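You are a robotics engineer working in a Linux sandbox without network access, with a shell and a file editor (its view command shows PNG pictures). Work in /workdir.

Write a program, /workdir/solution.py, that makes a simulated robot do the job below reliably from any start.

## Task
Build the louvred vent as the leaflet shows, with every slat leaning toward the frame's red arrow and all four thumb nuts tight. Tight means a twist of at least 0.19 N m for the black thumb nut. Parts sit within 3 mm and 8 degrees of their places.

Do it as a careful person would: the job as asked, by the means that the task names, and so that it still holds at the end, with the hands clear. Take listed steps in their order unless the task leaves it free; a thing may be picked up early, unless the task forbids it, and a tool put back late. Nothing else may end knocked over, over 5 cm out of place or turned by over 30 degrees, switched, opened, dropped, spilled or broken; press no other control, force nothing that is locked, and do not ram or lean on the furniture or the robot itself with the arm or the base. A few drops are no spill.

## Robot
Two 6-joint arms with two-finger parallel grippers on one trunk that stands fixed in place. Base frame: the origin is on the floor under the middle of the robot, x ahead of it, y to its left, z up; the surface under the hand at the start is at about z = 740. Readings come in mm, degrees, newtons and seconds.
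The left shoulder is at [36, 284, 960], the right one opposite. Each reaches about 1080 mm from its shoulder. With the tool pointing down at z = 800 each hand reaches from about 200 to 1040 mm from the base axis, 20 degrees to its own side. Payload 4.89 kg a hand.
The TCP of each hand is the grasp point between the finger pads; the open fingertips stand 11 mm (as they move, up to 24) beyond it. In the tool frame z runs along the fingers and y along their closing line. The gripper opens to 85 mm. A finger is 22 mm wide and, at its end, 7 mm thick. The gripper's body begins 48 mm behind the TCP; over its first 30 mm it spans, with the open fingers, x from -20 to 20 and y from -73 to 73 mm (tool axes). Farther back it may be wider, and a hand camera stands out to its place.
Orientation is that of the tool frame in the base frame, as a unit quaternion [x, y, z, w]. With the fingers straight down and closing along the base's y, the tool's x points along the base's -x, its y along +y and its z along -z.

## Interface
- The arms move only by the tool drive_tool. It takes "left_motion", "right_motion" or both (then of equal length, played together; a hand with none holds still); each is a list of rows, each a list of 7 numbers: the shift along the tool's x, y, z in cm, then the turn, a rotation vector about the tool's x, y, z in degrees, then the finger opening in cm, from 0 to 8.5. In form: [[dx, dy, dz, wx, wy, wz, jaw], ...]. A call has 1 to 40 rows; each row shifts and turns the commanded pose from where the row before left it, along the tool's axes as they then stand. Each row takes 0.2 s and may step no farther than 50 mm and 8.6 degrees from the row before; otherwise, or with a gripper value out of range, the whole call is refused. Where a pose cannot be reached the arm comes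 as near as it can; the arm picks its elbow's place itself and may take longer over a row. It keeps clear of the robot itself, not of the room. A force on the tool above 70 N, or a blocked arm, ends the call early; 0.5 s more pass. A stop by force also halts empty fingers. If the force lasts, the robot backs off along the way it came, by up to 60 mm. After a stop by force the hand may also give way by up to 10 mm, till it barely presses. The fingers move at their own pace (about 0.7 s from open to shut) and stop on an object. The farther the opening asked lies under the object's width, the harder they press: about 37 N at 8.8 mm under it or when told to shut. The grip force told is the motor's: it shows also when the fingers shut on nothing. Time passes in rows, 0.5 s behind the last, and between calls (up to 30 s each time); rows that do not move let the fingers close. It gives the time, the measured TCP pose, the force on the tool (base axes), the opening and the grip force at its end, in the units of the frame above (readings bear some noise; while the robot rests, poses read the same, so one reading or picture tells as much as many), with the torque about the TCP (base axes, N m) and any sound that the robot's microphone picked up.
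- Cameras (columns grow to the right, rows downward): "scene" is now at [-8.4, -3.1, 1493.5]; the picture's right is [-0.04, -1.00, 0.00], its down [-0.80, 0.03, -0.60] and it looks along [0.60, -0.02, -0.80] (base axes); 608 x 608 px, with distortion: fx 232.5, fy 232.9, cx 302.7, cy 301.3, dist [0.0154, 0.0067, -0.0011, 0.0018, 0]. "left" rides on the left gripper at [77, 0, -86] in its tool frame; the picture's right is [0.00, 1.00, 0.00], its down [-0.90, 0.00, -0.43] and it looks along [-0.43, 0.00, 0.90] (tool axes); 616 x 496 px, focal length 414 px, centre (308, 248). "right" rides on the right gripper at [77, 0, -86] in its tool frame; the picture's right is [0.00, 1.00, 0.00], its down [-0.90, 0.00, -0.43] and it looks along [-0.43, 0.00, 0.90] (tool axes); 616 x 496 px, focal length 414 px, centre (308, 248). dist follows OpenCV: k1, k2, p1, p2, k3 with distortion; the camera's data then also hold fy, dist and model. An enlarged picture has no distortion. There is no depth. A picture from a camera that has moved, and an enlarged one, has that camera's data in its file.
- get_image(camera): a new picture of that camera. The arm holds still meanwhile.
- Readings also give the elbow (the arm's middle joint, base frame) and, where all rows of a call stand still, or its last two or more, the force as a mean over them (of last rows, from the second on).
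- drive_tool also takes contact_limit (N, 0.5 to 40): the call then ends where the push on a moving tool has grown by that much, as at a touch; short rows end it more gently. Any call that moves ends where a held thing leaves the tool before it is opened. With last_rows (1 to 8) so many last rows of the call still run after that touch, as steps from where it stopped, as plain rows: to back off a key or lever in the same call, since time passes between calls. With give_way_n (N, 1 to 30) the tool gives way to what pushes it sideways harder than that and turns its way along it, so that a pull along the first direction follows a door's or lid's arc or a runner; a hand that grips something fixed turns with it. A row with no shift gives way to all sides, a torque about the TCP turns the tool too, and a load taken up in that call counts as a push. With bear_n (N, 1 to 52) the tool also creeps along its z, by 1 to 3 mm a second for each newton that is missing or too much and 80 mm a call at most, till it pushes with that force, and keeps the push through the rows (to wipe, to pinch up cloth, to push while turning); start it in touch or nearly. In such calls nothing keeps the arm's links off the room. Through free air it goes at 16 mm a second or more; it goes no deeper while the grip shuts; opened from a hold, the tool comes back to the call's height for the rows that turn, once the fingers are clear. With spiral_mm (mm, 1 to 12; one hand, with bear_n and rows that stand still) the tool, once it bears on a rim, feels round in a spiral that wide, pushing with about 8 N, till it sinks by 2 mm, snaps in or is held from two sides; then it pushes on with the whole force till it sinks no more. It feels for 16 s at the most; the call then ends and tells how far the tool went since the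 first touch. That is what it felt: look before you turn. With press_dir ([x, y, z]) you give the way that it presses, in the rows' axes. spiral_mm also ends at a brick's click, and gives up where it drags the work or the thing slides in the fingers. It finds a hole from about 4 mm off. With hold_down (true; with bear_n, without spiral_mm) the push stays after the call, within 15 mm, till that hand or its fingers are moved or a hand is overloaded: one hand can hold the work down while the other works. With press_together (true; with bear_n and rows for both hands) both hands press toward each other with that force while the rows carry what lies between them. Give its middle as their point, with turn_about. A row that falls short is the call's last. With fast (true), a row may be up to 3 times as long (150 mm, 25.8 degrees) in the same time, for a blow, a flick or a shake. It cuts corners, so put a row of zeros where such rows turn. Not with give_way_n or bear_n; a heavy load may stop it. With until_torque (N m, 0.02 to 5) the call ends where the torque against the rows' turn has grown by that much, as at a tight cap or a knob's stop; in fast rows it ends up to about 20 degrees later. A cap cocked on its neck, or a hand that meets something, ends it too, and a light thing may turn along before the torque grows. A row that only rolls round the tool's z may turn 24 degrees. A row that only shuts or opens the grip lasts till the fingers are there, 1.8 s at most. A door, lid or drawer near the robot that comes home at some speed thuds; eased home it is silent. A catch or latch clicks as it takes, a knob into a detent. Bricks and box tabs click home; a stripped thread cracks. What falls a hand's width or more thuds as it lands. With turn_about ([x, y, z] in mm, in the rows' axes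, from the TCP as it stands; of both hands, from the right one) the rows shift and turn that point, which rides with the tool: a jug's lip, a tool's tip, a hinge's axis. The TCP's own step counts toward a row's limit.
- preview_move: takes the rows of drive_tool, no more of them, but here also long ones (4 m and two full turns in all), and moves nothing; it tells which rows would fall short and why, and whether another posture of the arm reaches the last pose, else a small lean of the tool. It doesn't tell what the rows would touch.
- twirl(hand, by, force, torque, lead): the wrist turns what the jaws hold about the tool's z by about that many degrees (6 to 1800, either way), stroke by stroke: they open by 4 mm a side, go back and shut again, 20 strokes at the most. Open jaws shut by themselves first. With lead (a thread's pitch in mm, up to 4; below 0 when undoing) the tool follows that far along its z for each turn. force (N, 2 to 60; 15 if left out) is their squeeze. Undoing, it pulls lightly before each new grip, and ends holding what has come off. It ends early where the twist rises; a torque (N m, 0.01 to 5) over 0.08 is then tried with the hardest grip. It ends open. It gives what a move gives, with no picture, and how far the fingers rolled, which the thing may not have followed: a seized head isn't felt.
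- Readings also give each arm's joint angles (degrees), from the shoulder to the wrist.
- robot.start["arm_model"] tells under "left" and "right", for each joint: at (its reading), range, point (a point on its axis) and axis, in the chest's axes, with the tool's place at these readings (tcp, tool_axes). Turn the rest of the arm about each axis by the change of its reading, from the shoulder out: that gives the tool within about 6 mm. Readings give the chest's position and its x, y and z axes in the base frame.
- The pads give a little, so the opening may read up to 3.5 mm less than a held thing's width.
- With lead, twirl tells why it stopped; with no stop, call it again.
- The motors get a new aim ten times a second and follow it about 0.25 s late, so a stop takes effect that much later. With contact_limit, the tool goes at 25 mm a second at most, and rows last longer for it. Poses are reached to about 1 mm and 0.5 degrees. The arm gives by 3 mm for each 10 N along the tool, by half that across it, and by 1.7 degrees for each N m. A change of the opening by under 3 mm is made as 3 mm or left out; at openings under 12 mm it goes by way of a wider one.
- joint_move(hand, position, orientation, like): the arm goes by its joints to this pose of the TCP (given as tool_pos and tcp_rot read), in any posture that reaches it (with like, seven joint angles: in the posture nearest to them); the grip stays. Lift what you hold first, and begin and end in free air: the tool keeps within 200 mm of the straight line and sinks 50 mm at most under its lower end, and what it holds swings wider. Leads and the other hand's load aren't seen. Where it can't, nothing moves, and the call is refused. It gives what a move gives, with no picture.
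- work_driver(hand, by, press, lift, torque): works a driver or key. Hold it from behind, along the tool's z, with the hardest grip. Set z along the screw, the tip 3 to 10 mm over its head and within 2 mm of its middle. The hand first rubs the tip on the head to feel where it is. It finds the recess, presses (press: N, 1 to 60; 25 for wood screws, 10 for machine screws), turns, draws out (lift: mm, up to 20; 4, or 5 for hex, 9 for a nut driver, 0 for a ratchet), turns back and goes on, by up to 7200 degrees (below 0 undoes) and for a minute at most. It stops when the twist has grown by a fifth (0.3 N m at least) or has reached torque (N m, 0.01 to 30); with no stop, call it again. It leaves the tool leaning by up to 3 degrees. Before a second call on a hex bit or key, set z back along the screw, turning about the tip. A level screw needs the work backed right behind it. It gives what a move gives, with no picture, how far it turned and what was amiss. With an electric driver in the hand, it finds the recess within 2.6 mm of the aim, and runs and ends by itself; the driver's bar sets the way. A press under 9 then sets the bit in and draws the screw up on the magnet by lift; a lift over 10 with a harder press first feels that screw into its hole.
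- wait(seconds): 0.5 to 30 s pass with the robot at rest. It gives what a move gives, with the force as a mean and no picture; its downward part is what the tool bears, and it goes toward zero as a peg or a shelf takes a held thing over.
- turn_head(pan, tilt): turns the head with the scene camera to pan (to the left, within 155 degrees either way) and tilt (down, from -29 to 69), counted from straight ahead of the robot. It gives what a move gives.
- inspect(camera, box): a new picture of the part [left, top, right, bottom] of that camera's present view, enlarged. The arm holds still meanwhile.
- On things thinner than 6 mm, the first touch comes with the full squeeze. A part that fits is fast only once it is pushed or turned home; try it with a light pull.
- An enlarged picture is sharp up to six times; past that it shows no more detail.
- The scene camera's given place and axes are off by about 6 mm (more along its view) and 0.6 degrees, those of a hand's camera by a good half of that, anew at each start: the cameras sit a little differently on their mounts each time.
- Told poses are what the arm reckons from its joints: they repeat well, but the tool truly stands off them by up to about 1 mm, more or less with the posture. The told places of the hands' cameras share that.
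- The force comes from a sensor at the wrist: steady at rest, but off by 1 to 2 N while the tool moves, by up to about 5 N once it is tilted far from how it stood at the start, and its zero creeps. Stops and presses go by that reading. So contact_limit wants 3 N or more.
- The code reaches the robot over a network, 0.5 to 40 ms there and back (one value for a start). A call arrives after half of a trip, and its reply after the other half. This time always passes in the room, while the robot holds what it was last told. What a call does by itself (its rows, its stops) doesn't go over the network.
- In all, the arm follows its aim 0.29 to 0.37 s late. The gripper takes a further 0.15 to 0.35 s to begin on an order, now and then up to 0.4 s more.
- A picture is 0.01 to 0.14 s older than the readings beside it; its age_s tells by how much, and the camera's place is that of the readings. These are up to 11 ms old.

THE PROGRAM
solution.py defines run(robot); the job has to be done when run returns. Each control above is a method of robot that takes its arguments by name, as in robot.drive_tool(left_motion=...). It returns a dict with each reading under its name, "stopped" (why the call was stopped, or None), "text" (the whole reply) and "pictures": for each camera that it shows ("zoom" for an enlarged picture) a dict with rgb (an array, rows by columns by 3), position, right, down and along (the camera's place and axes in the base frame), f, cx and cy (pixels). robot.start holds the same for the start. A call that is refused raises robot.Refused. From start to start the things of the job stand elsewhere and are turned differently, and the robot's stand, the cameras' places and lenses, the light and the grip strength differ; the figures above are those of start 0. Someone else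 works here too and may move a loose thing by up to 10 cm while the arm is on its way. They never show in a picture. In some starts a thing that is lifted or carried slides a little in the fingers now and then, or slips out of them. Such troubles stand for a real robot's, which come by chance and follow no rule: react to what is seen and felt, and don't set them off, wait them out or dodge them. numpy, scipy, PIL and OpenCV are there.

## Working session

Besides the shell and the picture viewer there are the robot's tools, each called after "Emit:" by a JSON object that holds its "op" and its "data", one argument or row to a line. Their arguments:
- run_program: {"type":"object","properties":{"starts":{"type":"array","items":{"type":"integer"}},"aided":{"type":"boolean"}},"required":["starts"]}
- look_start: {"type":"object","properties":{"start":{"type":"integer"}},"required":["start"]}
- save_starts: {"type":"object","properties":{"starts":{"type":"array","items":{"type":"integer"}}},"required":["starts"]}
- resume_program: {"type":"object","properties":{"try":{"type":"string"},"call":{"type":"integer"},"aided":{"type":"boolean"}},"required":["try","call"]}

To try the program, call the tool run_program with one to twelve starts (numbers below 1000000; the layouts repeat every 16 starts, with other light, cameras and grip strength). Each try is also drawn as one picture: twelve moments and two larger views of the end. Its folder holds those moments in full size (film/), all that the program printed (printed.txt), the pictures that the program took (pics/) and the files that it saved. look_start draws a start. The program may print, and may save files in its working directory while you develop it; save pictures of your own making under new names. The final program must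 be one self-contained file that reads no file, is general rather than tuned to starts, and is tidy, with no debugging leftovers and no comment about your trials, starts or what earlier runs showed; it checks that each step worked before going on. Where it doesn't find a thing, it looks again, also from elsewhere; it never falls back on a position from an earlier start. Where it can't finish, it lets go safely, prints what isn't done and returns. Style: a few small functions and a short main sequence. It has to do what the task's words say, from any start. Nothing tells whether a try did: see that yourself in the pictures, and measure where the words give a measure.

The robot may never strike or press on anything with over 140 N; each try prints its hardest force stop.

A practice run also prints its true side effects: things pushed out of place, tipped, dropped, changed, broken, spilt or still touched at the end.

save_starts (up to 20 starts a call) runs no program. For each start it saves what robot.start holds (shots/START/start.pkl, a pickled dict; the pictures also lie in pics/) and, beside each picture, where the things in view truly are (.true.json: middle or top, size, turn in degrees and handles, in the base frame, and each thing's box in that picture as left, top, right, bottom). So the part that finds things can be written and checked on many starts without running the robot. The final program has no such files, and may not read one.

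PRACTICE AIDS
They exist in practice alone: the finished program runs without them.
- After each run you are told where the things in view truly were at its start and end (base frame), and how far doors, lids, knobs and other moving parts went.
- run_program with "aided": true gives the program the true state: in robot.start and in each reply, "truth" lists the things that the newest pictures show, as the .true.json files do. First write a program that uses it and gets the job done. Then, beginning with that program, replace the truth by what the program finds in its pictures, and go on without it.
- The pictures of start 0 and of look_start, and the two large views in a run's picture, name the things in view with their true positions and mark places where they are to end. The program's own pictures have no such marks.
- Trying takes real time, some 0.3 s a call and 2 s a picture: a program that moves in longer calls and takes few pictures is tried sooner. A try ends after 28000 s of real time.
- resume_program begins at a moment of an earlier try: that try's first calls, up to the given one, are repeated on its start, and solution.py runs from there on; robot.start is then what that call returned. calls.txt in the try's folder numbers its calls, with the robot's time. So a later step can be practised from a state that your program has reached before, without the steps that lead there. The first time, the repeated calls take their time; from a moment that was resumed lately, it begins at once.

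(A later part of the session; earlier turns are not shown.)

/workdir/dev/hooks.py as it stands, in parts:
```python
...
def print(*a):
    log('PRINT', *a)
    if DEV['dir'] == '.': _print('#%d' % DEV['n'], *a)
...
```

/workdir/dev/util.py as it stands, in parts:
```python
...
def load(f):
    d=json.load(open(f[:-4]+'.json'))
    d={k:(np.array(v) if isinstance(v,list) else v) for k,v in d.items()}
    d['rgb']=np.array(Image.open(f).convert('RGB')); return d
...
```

Emit:
{"op": "run_program", "data": {
  "starts": [1,4],
  "aided": true
}}

```text
start 1: the program ran to its end; ended at 157 s after 95 calls; force stops 0; side effects: none; picture: runs/013_start1/film.png
truly, at the start (base frame, mm): vent frame middle [725.0, -80.0, 771.0], turned -90.0 degrees; slotted comb middle [582.0, 168.0, 750.0], turned -89.0 degrees; slotted comb middle [640.0, 257.0, 750.0], turned -92.0 degrees; louvre slat middle [730.0, 431.0, 744.0], turned 23.0 degrees; louvre slat middle [775.0, 297.0, 769.0], turned 90.0 degrees; louvre slat middle [909.0, 334.0, 744.0], turned 165.0 degrees; louvre slat middle [775.0, 223.0, 769.0], turned -90.0 degrees; louvre slat middle [775.0, 193.0, 769.0], turned -90.0 degrees; louvre slat middle [544.0, -9.0, 744.0], turned -109.0 degrees; louvre slat middle [775.0, 133.0, 769.0], turned -90.0 degrees; louvre slat middle [775.0, 103.0, 769.0], turned -90.0 degrees; spacer sleeve middle [901.0, -124.0, 763.0], turned -18.0 degrees; spacer sleeve middle [845.0, -73.0, 763.0], turned 29.0 degrees; spacer sleeve middle [558.0, -556.0, 763.0], turned 111.0 degrees; spacer sleeve middle [595.0, -63.0, 763.0], turned -132.0 degrees; finger guard middle [880.0, -445.0, 751.0], turned 161.0 degrees
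truly, at the end (base frame, mm): vent frame middle [725.0, -80.0, 771.0], turned -90.0 degrees; slotted comb middle [582.0, 168.0, 750.0], turned -89.0 degrees; slotted comb middle [667.0, -79.0, 752.0], turned 90.0 degrees; louvre slat middle [733.0, 431.0, 744.0], turned 23.0 degrees; louvre slat middle [775.0, 297.0, 769.0], turned 90.0 degrees; louvre slat middle [909.0, 334.0, 744.0], turned 165.0 degrees; louvre slat middle [775.0, 223.0, 769.0], turned -90.0 degrees; louvre slat middle [775.0, 193.0, 769.0], turned -90.0 degrees; louvre slat middle [544.0, -9.0, 744.0], turned -109.0 degrees; louvre slat middle [775.0, 133.0, 769.0], turned -90.0 degrees; louvre slat middle [775.0, 103.0, 769.0], turned -90.0 degrees; spacer sleeve middle [901.0, -124.0, 763.0], turned -18.0 degrees; spacer sleeve middle [845.0, -73.0, 763.0], turned 29.0 degrees; spacer sleeve middle [558.0, -556.0, 763.0], turned 111.0 degrees; spacer sleeve middle [595.0, -63.0, 763.0], turned -132.0 degrees; finger guard middle [880.0, -445.0, 751.0], turned 161.0 degrees
#59 the left hand was stopped on its way: stopped in row 24 (left hand): the arm was blocked (hand on something outside); the commanded pose is now the measured one
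#72 the left hand was stopped on its way: stopped in row 18 (left hand): the arm was blocked (hand on something outside); the commanded pose is now the measured one
#85 the left hand was stopped on its way: stopped in row 19 (left hand): the arm was blocked (hand on something outside); the commanded pose is now the measured one

start 4: the program ran to its end; ended at 131 s after 73 calls; force stops 0; side effects: none; picture: runs/013_start4/film.png
truly, at the start (base frame, mm): vent frame middle [601.0, -26.0, 771.0], turned 81.0 degrees; slotted comb middle [541.0, 250.0, 750.0], turned 95.0 degrees; slotted comb middle [622.0, 249.0, 750.0], turned -90.0 degrees; louvre slat middle [775.0, 377.0, 769.0], turned 90.0 degrees; louvre slat middle [788.0, 466.0, 744.0], turned -148.0 degrees; louvre slat middle [678.0, 343.0, 744.0], turned 7.0 degrees; louvre slat middle [775.0, 273.0, 769.0], turned -90.0 degrees; louvre slat middle [775.0, 243.0, 769.0], turned -90.0 degrees; louvre slat middle [775.0, 213.0, 769.0], turned -90.0 degrees; louvre slat middle [793.0, 67.0, 744.0], turned 135.0 degrees; louvre slat middle [775.0, 153.0, 769.0], turned -90.0 degrees; spacer sleeve middle [525.0, -216.0, 763.0], turned 16.0 degrees; spacer sleeve middle [516.0, -308.0, 763.0], turned 22.0 degrees; spacer sleeve middle [681.0, -342.0, 763.0], turned 71.0 degrees; spacer sleeve middle [826.0, -102.0, 763.0], turned 15.0 degrees; finger guard middle [787.0, -325.0, 751.0], turned -92.0 degrees
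truly, at the end (base frame, mm): vent frame middle [601.0, -26.0, 771.0], turned 81.0 degrees; slotted comb middle [541.0, 250.0, 750.0], turned 95.0 degrees; slotted comb middle [622.0, 249.0, 750.0], turned -90.0 degrees; louvre slat middle [775.0, 377.0, 769.0], turned 90.0 degrees; louvre slat middle [788.0, 466.0, 744.0], turned -148.0 degrees; louvre slat middle [678.0, 343.0, 744.0], turned 7.0 degrees; louvre slat middle [775.0, 273.0, 769.0], turned -90.0 degrees; louvre slat middle [775.0, 243.0, 769.0], turned -90.0 degrees; louvre slat middle [775.0, 213.0, 769.0], turned -90.0 degrees; louvre slat middle [793.0, 67.0, 744.0], turned 135.0 degrees; louvre slat middle [775.0, 153.0, 769.0], turned -90.0 degrees; spacer sleeve middle [525.0, -216.0, 763.0], turned 16.0 degrees; spacer sleeve middle [516.0, -308.0, 763.0], turned 22.0 degrees; spacer sleeve middle [681.0, -342.0, 763.0], turned 71.0 degrees; spacer sleeve middle [826.0, -102.0, 763.0], turned 15.0 degrees; finger guard middle [787.0, -325.0, 751.0], turned -92.0 degrees
#37 the left hand was stopped on its way: stopped in row 29 (left hand): the arm was blocked (hand on something outside); the commanded pose is now the measured one
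#50 the left hand was stopped on its way: stopped in row 21 (left hand): the arm was blocked (hand on something outside); the commanded pose is now the measured one
#63 the left hand was stopped on its way: stopped in row 29 (left hand): the arm was blocked (hand on something outside); the commanded pose is now the measured one
```

```bash
cd /workdir && cut -c1-220 runs/013_start1/log.txt; grep -v found runs/013_start4/log.txt | cut -c1-220; python - <<'EOF'
import pickle
for s,n in ((1,59),(4,37)):
    c=pickle.load(open(f'runs/013_start{s}/calls.pkl','rb'))
    print(c[n][2]['text'], len(c[n][1]['left_motion']))
EOF
ls runs/013_start1 runs/013_start1/pics | head -70 | tr '\n' ' '; wc -l src/*
```

```text
#17 21s c3 calibrated left [-1.92 -0.68 -1.03  0.04 -0.17 -0.28  3.65  1.76  0.03 -0.    0.   -0.42] 0.86
#24 38s c4 calibrated right [-1.1  -0.53 -0.74  0.1   0.13  0.02  0.45 -0.19  0.06 -0.    0.   -0.03] 0.88
#34 43s c16 found frame [724.8 -79.7 740.1] yaw -89.9 tilt 0.0 pitch 0.0 m0.54 (true [ 0.2 -0.3 -0.1] y-90 t0)
#34 43s c16 found leaflet [960.  -92.1 744. ] yaw -0.8 tilt 30.0 pitch 0.0 m0.61
#34 43s c16 found guard [ 887.4 -448.1  740. ] yaw 70.5 tilt -0.0 pitch -0.0 m0.63 (true [-7.4  3.1 -0. ] y161 t0)
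#34 43s c16 found pin plate [ 598.3 -358.   740. ] yaw 0.2 tilt -0.0 pitch 0.0 m0.52
#34 43s c16 found rack [774.2 215.5 740. ] yaw 0.4 tilt -0.0 pitch -0.0 m0.60
#34 43s c16 found comb [632.3 254.9 750. ] yaw 177.8 tilt 0.0 pitch 0.0 m0.90 (true [7.7 2.1 0. ] y-92 t0)
#34 43s c16 found comb [573.2 167.1 750. ] yaw 1.1 tilt -0.0 pitch -0.0 m0.85 (true [8.8 0.9 0. ] y-89 t0)
#34 43s c16 found slat [536.4  -8.7 743.1] yaw -109.0 tilt 65.4 pitch 0.3 m0.92 (true [ 7.6 -0.3  0.9] y-109 t66)
#34 43s c16 found slat [911.1 336.3 743.9] yaw 165.4 tilt 68.2 pitch -0.3 m0.90 (true [-2.1 -2.3  0.1] y165 t66)
#34 43s c16 found slat [726.7 431.  742.5] yaw 23.8 tilt 64.4 pitch -0.2 m0.89 (true [3.3 0.  1.5] y23 t66)
#34 43s c16 found slat [770.7 134.1 769.4] yaw -89.8 tilt 2.2 pitch 0.2 m0.88 (true [ 4.3 -1.1 -0.4] y-90 t3)
#34 43s c16 found slat [771.4 103.9 769.5] yaw -89.8 tilt 2.6 pitch 0.1 m0.87 (true [ 3.6 -0.9 -0.5] y-90 t3)
#34 43s c16 found slat [770.4 194.7 768.7] yaw -89.5 tilt 0.1 pitch 0.0 m0.84 (true [ 4.6 -1.7  0.3] y-90 t3)
#34 43s c16 found slat [774.3 224.9 769.5] yaw -89.5 tilt -1.0 pitch 0.1 m0.83 (true [ 0.7 -1.9 -0.5] y-90 t3)
#34 43s c16 found slat [783.4 301.3 758.3] yaw 90.1 tilt 5.5 pitch -0.5 m0.76 (true [-8.4 -4.3 10.7] y90 t3)
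#34 43s c16 found nut [ 832.1 -291.6  748. ] yaw 0.1 tilt 0.0 pitch 0.0 m0.85
#34 43s c16 found nut [ 524.1 -179.4  748. ] yaw -0.1 tilt 0.0 pitch 0.0 m0.79
#34 43s c16 found nut [ 517.7 -457.4  748. ] yaw -0.0 tilt 0.0 pitch 0.0 m0.70
#34 43s c16 found nut [ 482.4 -269.3  748. ] yaw -0.2 tilt 0.0 pitch 0.0 m0.69
#34 43s c16 found sleeve [ 548.8 -550.   763. ] yaw -0.2 tilt -0.0 pitch 0.0 m0.65 (true [ 9.2 -6.   0. ] y111 t0)
#34 43s c16 found sleeve [585.7 -62.  763. ] yaw 0.3 tilt -0.0 pitch -0.0 m0.63 (true [ 9.3 -1.   0. ] y-132 t0)
#34 43s c16 found sleeve [1183.5  135.2  747. ] yaw -175.0 tilt 90.0 pitch 0.0 m0.63
#34 43s c16 found sleeve [843.7 -72.8 763. ] yaw 0.6 tilt -0.0 pitch 0.0 m0.60 (true [ 1.3 -0.2 -0. ] y29 t0)
#34 43s c16 ===== comb [  0. -58.  12.]
#34 43s c16 plans [0.20 0.20] comb [632.3 254.9 750. ] yaw 177.8 tilt 0.0 pitch 0.0 m0.90 (true [7.7 2.1 0. ] y-92 t0)
#36 58s c17 inspect comb [639.4 257.1 749.1] yaw 178.0 tilt -0.5 pitch -0.2 (true [ 0.6 -0.1  0.9] y-92 t0) 0.58
#36 58s c17 plan 0.21 [[-0.17  0.06 21.05] 34 False]
#38 62s c18 last look comb [639.2 257.  749.1] yaw 177.9 tilt -0.5 pitch -0.1 (true [0.8 0.  0.9] y-92 t0) 0.72
#41 69s c18 at grip [-0.17  0.75  0.47] [ 0.  -0.5  0.8]
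#42 71s c18 gripped 21.8 [-0.5 -0.3  1.1]
#45 80s c19 hold [-0.29 -0.19  3.02] [-0.36 -4.68 -0.42] 0.62 21.8
#45 80s c19 frame [-0.41  0.52  0.  ] [-0.    0.   -0.08] 0.70
#47 81s c19 hold [ 0.42 -0.07  0.9 ] [-0.06  0.03 -0.04] 0.64 21.8
#47 81s c19 frame [0.6  0.19 0.  ] [0.   0.   0.11] 0.71
#49 83s c19 above [-0.53 -0.54  0.35] [ 0.05  0.05 -0.29]
#51 91s c19 lowered, short by 1.12 [-0.4 -2.8  2.1] [ 0.46 -0.04  0.04]
#52 91s c19 hold [ 0.32  0.21 -3.64] [0.08 4.37 0.35] 0.69 21.8
#56 98s c19 frame [ 0.01  0.32 -0.01] [-0.   0.  -0.1] 0.83
#56 98s c20 seat comb [ 0.6   0.41 -0.96] [-0.03 -0.4  -0.06] 0.83 comb [667.6 -78.3 751.1] yaw -0.1 tilt -0.4 pitch -0.0 (true [-0.6 -0.7  0.9] y90 t0)
#56 98s c20 ===== comb [ 0. 58. 12.]
#56 98s c20 plans [0.20] comb [573.2 167.1 750. ] yaw 1.1 tilt -0.0 pitch -0.0 m0.85 (true [8.8 0.9 0. ] y-89 t0)
#58 100s c20 inspect comb [580.4 174.  749.1] yaw 0.6 tilt 179.8 pitch 0.4 (true [ 1.6 -6.   0.9] y-89 t0) 0.55
#58 100s c20 plan 1.71 [[  0.08  30.15 -20.84] 34 False]
#59 107s c21 stopped [582.4 198.9 875.1] [-0.1 -5.7 -4.6] 50.3 stopped in row 24 (left hand): the arm was blocked (hand on something outside); the comman
#59 107s c21 PRINT the left hand was stopped on its way: stopped in row 24 (left hand): the arm was blocked (hand on something outside); the commanded pose is now the measured one
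#69 116s c24 survey [[leaflet 1] [frame 1] [guard 1] [pin plate 1] [rack 1] [comb 1] [slat 8] [nut 4] [sleeve 4]]
#69 116s c24 plans [0.20] comb [573.2 167.1 750. ] yaw 1.1 tilt -0.0 pitch -0.0 m0.87 (true [8.8 0.9 0. ] y-89 t0)
#71 124s c25 inspect comb [580.4 174.3 750.3] yaw 0.5 tilt 179.8 pitch 0.1 (true [ 1.6 -6.3 -0.3] y-89 t0) 0.54
#71 124s c25 plan 1.71 [[  0.07  30.03 -21.01] 34 False]
#72 129s c25 stopped [577.9 195.8 872.7] [-1.3 -4.8 -4.2] 50.3 stopped in row 18 (left hand): the arm was blocked (hand on something outside); the comman
#72 129s c25 PRINT the left hand was stopped on its way: stopped in row 18 (left hand): the arm was blocked (hand on something outside); the commanded pose is now the measured one
#82 137s c27 survey [[leaflet 1] [frame 1] [guard 1] [pin plate 1] [rack 1] [comb 1] [slat 8] [nut 4] [sleeve 4]]
#82 137s c27 plans [0.20] comb [573.2 167.1 750. ] yaw 1.1 tilt -0.0 pitch -0.0 m0.87 (true [8.8 0.9 0. ] y-89 t0)
#84 143s c29 inspect comb [580.5 174.2 750.2] yaw 0.5 tilt 179.8 pitch -0.1 (true [ 1.5 -6.2 -0.2] y-89 t0) 0.55
#84 143s c29 plan 1.71 [[  0.07  29.98 -21.09] 34 False]
#85 150s c29 stopped [581.  195.4 879.6] [ 0.7 -3.  -1.4] 50.3 stopped in row 19 (left hand): the arm was blocked (hand on something outside); the comman
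#85 150s c29 PRINT the left hand was stopped on its way: stopped in row 19 (left hand): the arm was blocked (hand on something outside); the commanded pose is now the measured one
#95 156s c32 survey [[leaflet 1] [frame 1] [guard 1] [pin plate 1] [rack 1] [comb 1] [slat 8] [nut 4] [sleeve 4]]
#95 156s c32 end
#17 21s c3 calibrated left [-1.56 -2.05  0.67 -0.3  -0.27  0.45 -2.21 -0.8   0.07  0.   -0.   -0.85] 0.83
#24 36s c4 calibrated right [-4.4   1.39  3.63 -0.35  0.38 -0.57 -3.29 -5.75  0.05 -0.   -0.    0.76] 0.83
#34 41s c17 ===== comb [  0. -58.  12.]
#34 41s c17 plans [0.20 0.20] comb [614.5 249.  750. ] yaw 1.0 tilt -0.0 pitch -0.0 m0.92 (true [7.5 0.  0. ] y-90 t0)
#36 58s c19 inspect comb [621.9 255.2 749.2] yaw 0.1 tilt 179.9 pitch 0.2 (true [ 0.1 -6.2  0.8] y-90 t0) 0.61
#36 58s c19 plan 2.88 [[  0.02   5.53 -20.32] 34 False]
#37 67s c19 stopped [621.8 263.8 866.7] [-2.7 -3.3  5. ] 50.4 stopped in row 29 (left hand): the arm was blocked (hand on something outside); the comman
#37 67s c19 PRINT the left hand was stopped on its way: stopped in row 29 (left hand): the arm was blocked (hand on something outside); the commanded pose is now the measured one
#47 76s c25 survey [[leaflet 1] [frame 1] [guard 0] [pin plate 1] [rack 0] [comb 2] [slat 8] [nut 4] [sleeve 4]]
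#47 76s c25 plans [0.20 0.20] comb [532.  247.4 750. ] yaw 5.7 tilt -0.0 pitch -0.0 m0.90 (true [9.  2.6 0. ] y95 t0)
#49 87s c26 inspect comb [539.9 255.4 749.3] yaw 4.1 tilt 179.8 pitch 0.1 (true [ 1.1 -5.4  0.7] y95 t0) 0.57
#49 87s c26 plan 0.21 [[  0.06   0.05 -21.06] 34 False]
#50 93s c26 stopped [541.2 262.1 873.5] [-2.3 -2.9  5.4] 50.4 stopped in row 21 (left hand): the arm was blocked (hand on something outside); the comman
#50 93s c26 PRINT the left hand was stopped on its way: stopped in row 21 (left hand): the arm was blocked (hand on something outside); the commanded pose is now the measured one
#60 101s c33 survey [[leaflet 1] [frame 1] [guard 0] [pin plate 1] [rack 0] [comb 2] [slat 8] [nut 4] [sleeve 4]]
#60 101s c33 plans [0.20 0.20] comb [614.5 249.  750. ] yaw 1.0 tilt -0.0 pitch -0.0 m0.92 (true [7.5 0.  0. ] y-90 t0)
#62 112s c34 inspect comb [621.5 254.6 748.2] yaw -0.4 tilt -180.0 pitch 0.5 (true [ 0.5 -5.6  1.8] y-90 t0) 0.60
#62 112s c34 plan 2.88 [[ -0.     5.62 -20.29] 34 False]
#63 121s c34 stopped [624.5 266.8 875.5] [-2.3 -3.4  6.1] 50.4 stopped in row 29 (left hand): the arm was blocked (hand on something outside); the comman
#63 121s c34 PRINT the left hand was stopped on its way: stopped in row 29 (left hand): the arm was blocked (hand on something outside); the commanded pose is now the measured one
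#73 130s c40 survey [[leaflet 1] [frame 1] [guard 0] [pin plate 1] [rack 0] [comb 2] [slat 8] [nut 4] [sleeve 4]]
#73 130s c40 end
time_s: 107.6
left_tool_pos: [582.4, 198.9, 875.1]
left_tcp_rot: [0.56, -0.089, -0.26, 0.781]
left_force: [-0.1, -5.7, -4.6]
left_wrist_torque: [-0.63, 0.18, -0.32]
left_grip_width: 50.3
left_grasp_force: 0.0
left_joint angles: [-10.5, 64.2, 0.0, 69.7, 12.0, 42.5, 74.9]
left_elbow: [437.1, 483.0, 1144.9]
right_tool_pos: [477.8, -579.2, 1062.1]
right_tcp_rot: [0.004, 1.0, 0.001, 0.001]
right_force: [-0.2, 0.0, 0.1]
right_wrist_torque: [0.0, -0.01, -0.02]
right_grip_width: 85.0
right_grasp_force: 0.1
right_joint angles: [-38.3, -7.8, 0.0, 109.2, 101.4, 89.9, -37.9]
right_elbow: [18.8, -379.0, 1381.0]
left joints allow a turn about the tool's z of: [250.0, -100.0]
the left wrist leant on something, up to 71 N
chest position: [-0.3, -0.4, 959.9]
chest axes: [[1.0, -0.0002, 0.0004], [0.0002, 1.0, 0.0002], [-0.0004, -0.0002, 1.0]]
head pan, tilt: [0.0, 47.9]
hardest press of base, trunk or arm so far: 45 N
stops so far: 1
stopped in row 24 (left hand): the arm was blocked (hand on something outside); the commanded pose is now the measured one 37
time_s: 67.0
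left_tool_pos: [621.8, 263.8, 866.7]
left_tcp_rot: [0.566, 0.126, -0.176, 0.795]
left_force: [-2.7, -3.3, 5.0]
left_wrist_torque: [0.61, 0.2, 0.45]
left_grip_width: 50.4
left_grasp_force: 0.0
left_joint angles: [-21.1, 61.4, 0.0, 79.7, 6.9, 28.1, 74.4]
left_elbow: [411.1, 546.9, 1164.1]
right_tool_pos: [478.8, -579.5, 1060.8]
right_tcp_rot: [0.003, 1.0, 0.0, 0.002]
right_force: [0.3, 0.1, -0.4]
right_wrist_torque: [-0.01, 0.08, 0.04]
right_grip_width: 85.3
right_grasp_force: 0.1
right_joint angles: [-38.3, -7.7, 0.0, 109.3, 101.7, 89.9, -38.1]
right_elbow: [19.1, -378.9, 1380.9]
left joints allow a turn about the tool's z of: [250.0, -100.0]
the left wrist leant on something, up to 46 N
chest position: [-0.2, -0.1, 959.9]
chest axes: [[1.0, -0.0001, 0.0], [0.0001, 1.0, 0.0], [0.0, 0.0, 1.0]]
head pan, tilt: [0.0, 48.1]
stops so far: 1
stopped in row 29 (left hand): the arm was blocked (hand on something outside); the commanded pose is now the measured one 40
runs/013_start1: calls.pkl calls.txt film film.png log.txt pics printed.txt solution.py v0017_calibration.jpg v0024_calibration.jpg v0034_survey.jpg v0036_inspect.jpg v0038_last.jpg v0045_lineup.jpg v0047_lineup.jpg v0052_lowered.jpg v0056_seat.jpg v0058_inspect.jpg v0069_survey.jpg v0071_inspect.jpg v0082_survey.jpg v0084_inspect.jpg v0095_survey.jpg  runs/013_start1/pics: 000_left.json 000_left.png 000_right.json 000_right.png 000_scene.json 000_scene.png 005_scene.json 005_scene.png 006_zoom.json 006_zoom.png 007_zoom.json 007_zoom.png 008_zoom.json 008_zoom.png 009_zoom.json 009_zoom.png 010_zoom.json 010_zoom.png 011_zoom.json 011_zoom.png 012_zoom.json 012_zoom.png 015_left.json 015_left.png 017_left.json 017_left.png 020_left.json 020_left.png 024_right.json 024_right.png 026_right.json 026_right.png 029_right.json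 029_right.png 033_scene.json 033_scene.png 034_zoom.json 034_zoom.png 035_zoom.json 035_zoom.png 036_zoom.json 036_zoom.png 037_zoom.json 037_zoom.png   106 src/00_geometry.py
  112 src/10_shapes.py
  167 src/20_vision.py
  147 src/25_survey.py
  117 src/30_arm.py
  185 src/40_bench.py
  119 src/50_plan.py
  175 src/60_skills.py
 1128 total
```

```bash
cd /workdir && ls && wc -l src/*.py dev/*.py && cat build.sh
```

```text
build.sh
data
dev
mont.py
pics
runs
shots
solution.py
src
start0
tmp
  106 src/00_geometry.py
  112 src/10_shapes.py
  167 src/20_vision.py
  147 src/25_survey.py
  117 src/30_arm.py
  185 src/40_bench.py
  119 src/50_plan.py
  175 src/60_skills.py
   99 dev/collect.py
    7 dev/dat.py
   65 dev/hooks.py
   50 dev/lib0.py
   65 dev/lib1.py
   34 dev/t1.py
   15 dev/t2.py
   11 dev/t3.py
    9 dev/t4.py
   37 dev/t5.py
   22 dev/t6.py
   23 dev/t7.py
   24 dev/t8.py
   14 dev/t9.py
   10 dev/util.py
   37 dev/v.py
    1 dev/x1.py
 1651 total
#!/bin/bash
# ./build.sh dev [extra.py]  |  ./build.sh final
cd /workdir
if [ "$1" = final ]; then cat src/*.py | grep -v '# dev$' > solution.py
else cat src/*.py $2 dev/hooks.py > solution.py; fi
python -c "import solution" && wc -l solution.py
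```

```bash
cd /workdir && cat src/00_geometry.py src/10_shapes.py
```

```text
"""Builds the louvred vent: combs, slats, sleeves, guard and thumb nuts, in the leaflet's order.

Lengths are in mm, angles in degrees, poses are 4 x 4 matrices in the base frame.
"""
from functools import cache, cached_property
from itertools import product
from typing import NamedTuple

import cv2
import numpy as np
from numpy.linalg import inv, norm
from scipy.fft import irfft2, next_fast_len, rfft2
from scipy.spatial import ConvexHull
from scipy.spatial.transform import Rotation

cv2.setNumThreads(1)

TABLE = 740
SIDES = (-1, 1)


# ---------------------------------------------------------------- geometry

def shift(x=0, y=0, z=0):
    pose = np.eye(4)
    pose[:3, 3] = x, y, z
    return pose


def turn(x=0, y=0, z=0):
    pose = np.eye(4)
    pose[:3, :3] = cv2.Rodrigues(np.radians([x, y, z]))[0]
    return pose


def turn_of(pose):
    return Rotation.from_matrix(pose[:3, :3]).as_rotvec(degrees=True)


def apply(pose, points):
    return np.asarray(points) @ pose[:3, :3].T + pose[:3, 3]


def motion(step):
    return shift(*step[:3]) @ turn(*step[3:])


def level(pose):
    """Upright axes at a pose's origin, with y along the heading of the pose's y."""
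    return shift(*pose[:3, 3]) @ turn(z=np.degrees(np.arctan2(-pose[0, 1], pose[1, 1])))


def wrapped(angle):
    return (angle + 180) % 360 - 180


def unit(vectors):
    return vectors / (norm(vectors, axis=-1, keepdims=True) + 1e-9)


class Solid:
    """A convex body: its corners, the planes that bound it and points along its edges."""

    def __init__(self, corners):
        self.corners = np.array(corners, float)
        hull = ConvexHull(self.corners)
        self.planes, self.triangles = np.unique(hull.equations.round(4), axis=0), self.corners[hull.simplices]

    def points(self):
        return np.vstack([np.linspace(a, b, int(norm(b - a) / 3) + 2)
                          for triangle in self.triangles for a, b in zip(triangle, np.roll(triangle, 1, 0))])


def box(xs, ys, zs):
    return Solid(list(product(xs, ys, zs)))


def prism(outline, zs):
    return Solid([(x, y, z) for x, y in outline for z in zs])


def rod(radius, zs, x=0, y=0, facets=20):
    angles = np.arange(facets) * 2 * np.pi / facets
    return prism(zip(x + radius * np.cos(angles), y + radius * np.sin(angles)), zs)


def pierced(solids, eye, points, reach):
    """Which rays from the eye meet a solid within reach times the way to their point."""
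    planes = np.vstack([solid.planes for solid in solids]).astype('f4')
    firsts = np.cumsum([0] + [len(solid.planes) for solid in solids[:-1]])
    slope = planes[:, :3] @ (points - eye).T.astype('f4') + np.float32(1e-9)
    way = -(planes[:, :3] @ eye + planes[:, 3]).astype('f4')[:, None] / slope
    enter = np.maximum.reduceat(np.where(slope < 0, way, 0), firsts)
    leave = np.minimum.reduceat(np.where(slope > 0, way, reach), firsts)
    return (np.maximum(enter, 0) < np.minimum(leave, reach)).any(0)


def gap(solids, points):
    """The least distance from the solids to the points; below zero where they overlap."""
    return min((points @ solid.planes[:, :3].T + solid.planes[:, 3]).max(1).min(initial=99) for solid in solids)


def best(scored):
    return max(scored, key=lambda entry: entry[0])[1]


# ---------------------------------------------------------------- shapes

# Mixes of red, green and blue in which a colour stands out. Metal may stand out either way.
TINTS = {'teal': (-1, .5, .5), 'dark': (-.5, -.4, -.1), 'pale': (-1, 0, 1.3), 'red': (1, -1, 0),
         'grey': (-1.2, 0, 1.2), 'bright': (0, .3, .7), 'metal': (-1.3, 0, 1.8)}
STUDS = [(104 * i, 58 * j) for i, j in ((-1, -1), (1, 1), (1, -1), (-1, 1))]
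SLOTS = (np.arange(8) - 3.5) * 20.7


class Shape:
    """A rigid kind of thing. Its body and each mark on it is a tint with convex solids.

    rests lists how it may lie, as a turn about its y and a height. It looks alike every period degrees.
    """

    def __init__(self, name, body, *marks, rests=((0, 0),), period=180):
        self.name, self.solids, self.layers, self.period = name, body[1], (body, *marks), period
        self.rests = [shift(z=TABLE + height) @ turn(y=tilt) for tilt, height in rests]
        self.corners = np.vstack([solid.corners for solid in self.solids])
        self.radius = norm(self.corners, axis=1).max()

    @cached_property
    def points(self):
        points = np.vstack([solid.points() for _, solids in self.layers for solid in solids])
        return points[np.unique((points / 1.5).round(), axis=0, return_index=True)[1]]


def frame_shape():
    studs, tray = [rod(3, (2, 62), x, y, 10) for x, y in STUDS], []
    for s in SIDES:
        tray += [box((-130, 130), (45 * s, 82 * s), (0, 2)), box((90 * s, 130 * s), (-82, 82), (0, 2)),
                 box((-130, 130), (80 * s, 82 * s), (0, 7)), box((128 * s, 130 * s), (-82, 82), (0, 7))]
    arrow = prism([(124, 0), (98, 22), (98, -22)], (2, 2.3))
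    return Shape('frame', ('pale', tray), ('red', [arrow]), ('metal', studs), period=360)


def comb_shape():
    body = [box((-11, 11), (-116, 116), (-10, -8))]
    for wall in (-11, -9), (9, 11):
        body.append(box(wall, (-116, 116), (-10, -4)))
        for a, b in zip([-116, *(SLOTS + 1.2)], [*(SLOTS - 1.2), 116]):
            top = [(a + 1.7 * (a > -116), 10), (b - 1.7 * (b < 116), 10)]
            body.append(Solid([(x, y, z) for y, z in [*product((a, b), (-5, 8)), *top] for x in wall]))
    holes = [rod(3.5, (-8, -7.9), 0, 104 * s) for s in SIDES]
    return Shape('comb', ('dark', body), ('bright', holes), rests=[(0, 10), (90, 11), (180, 10)])


def slat_shape():
    blade = Solid([(6 * s + .6 * t, y, 8 * s - .45 * t) for s, t, y in product(SIDES, SIDES, (-44, 44))])
    foot, tab = box((-6.75, -5.25), (-72, 72), (-20, -8)), box((5.25, 6.75), (-44, 44), (8, 20))
    return Shape('slat', ('teal', [foot, blade, tab]), period=360,
                 rests=[(66.4, 3.4), (-113.6, 3.4), (3, 29), (40, 12), (18, 18)])


def guard_shape():
    plate = prism([(x * i, y * j) for x, y in ((64, 118), (69.7, 115.7), (72, 110))
                   for i, j in product(SIDES, SIDES)], (0, 2))
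    holes = [rod(4, (2, 2.1), y, x) for x, y in STUDS]
    return Shape('guard', ('grey', [plate, box((-9, 9), (-45, 45), (2, 22))]), ('metal', holes))


def rack_shape():
    rails = [box((50 * s, 66 * s), (-125, 125), (0, 21)) for s in SIDES]
    screws = [rod(3.5, (6, 6.1), 30 * i, 119 * j) for i, j in product(SIDES, SIDES)]
    return Shape('rack', ('pale', [box((-68, 68), (-125, 125), (0, 6)), *rails]), ('dark', screws))


def plate_shape():
    screws = [rod(3.5, (6, 6.1), 42 * i, 102 * j) for i, j in product(SIDES, SIDES)]
    pins = [rod(2.5, (6, 18), 28, y, 10) for y in (-82.5, -27.5, 27.5, 82.5)]
    return Shape('pin plate', ('pale', [box((-50, 50), (-110, 110), (0, 6))]), ('dark', screws), ('dark', pins),
                 period=360)


def finger_tip(width):
    """How far the fingertips stand beyond the TCP at an opening."""
    return np.sqrt(57.5 ** 2 - (width / 2 - 5.7) ** 2) - 33.2


@cache
def pads_shape(width):
    rounded = [(6 + 5 * np.cos(a), 5 * np.sin(a) - 4.5) for a in np.radians(range(0, 91, 30))]
    return Shape('pads', ('dark', [
        Solid([(i * x, s * (width / 2 + y), finger_tip(width) + z)
               for x, z in [(11, -37), *rounded] for i in SIDES for y in (0, 6.7)]) for s in SIDES]))


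@cache
def hand_shape(width):
    tip, inner, body = finger_tip(width), width / 2, []
    for s in SIDES:
        body.append(Solid([(x, s * (inner + y), tip - z) for x in (-7.5, 7.5)
                           for y, z in ((6, 6), (11.5, 6), (14, 14), (14, 38), (6, 38))]))
        body.append(Solid([(i * x, s * y, z) for i in SIDES for x, y, z in
                           ((14, inner + 2, tip - 40), (14, inner + 14, tip - 38), (14, inner + 34, tip - 48),
                            (20, 73, -60), (20, 60, -80), (20, inner / 2, -80))]))
    return Shape('hand', ('dark', body))


WRIST = [box((-20, 20), (-45, 45), (-80, -48)), box((-56, 42), (-45, 45), (-170, -78)),
         box((40, 96), (-28, 28), (-130, -70)), rod(65, (-310, -170), facets=8)]
FRAME, COMB, SLAT, GUARD = frame_shape(), comb_shape(), slat_shape(), guard_shape()
SLEEVE = Shape('sleeve', ('metal', [rod(7, (-23, 23))]), ('bright', [rod(7, (23 * s, 23.1 * s)) for s in SIDES]),
               ('dark', [rod(3.5, (23 * s, 23.1 * s)) for s in SIDES]), rests=[(0, 23), (90, 7)], period=0)
NUT = Shape('nut', ('dark', [rod(13, (-2, 8)), rod(8, (-8, -2))]),
            ('dark', [rod(3.35, (8 * s, 8.1 * s)) for s in SIDES]),
            rests=[(0, 8), (90, 13), (180, 8), (50, 11.3)], period=0)
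RACK, PLATE = rack_shape(), plate_shape()
LEAFLET = Shape('leaflet', ('pale', [box((0, 4), (-210, 210), (z, z + 20)) for z in range(0, 320, 20)]),
                rests=[(30, 4)], period=360)
```

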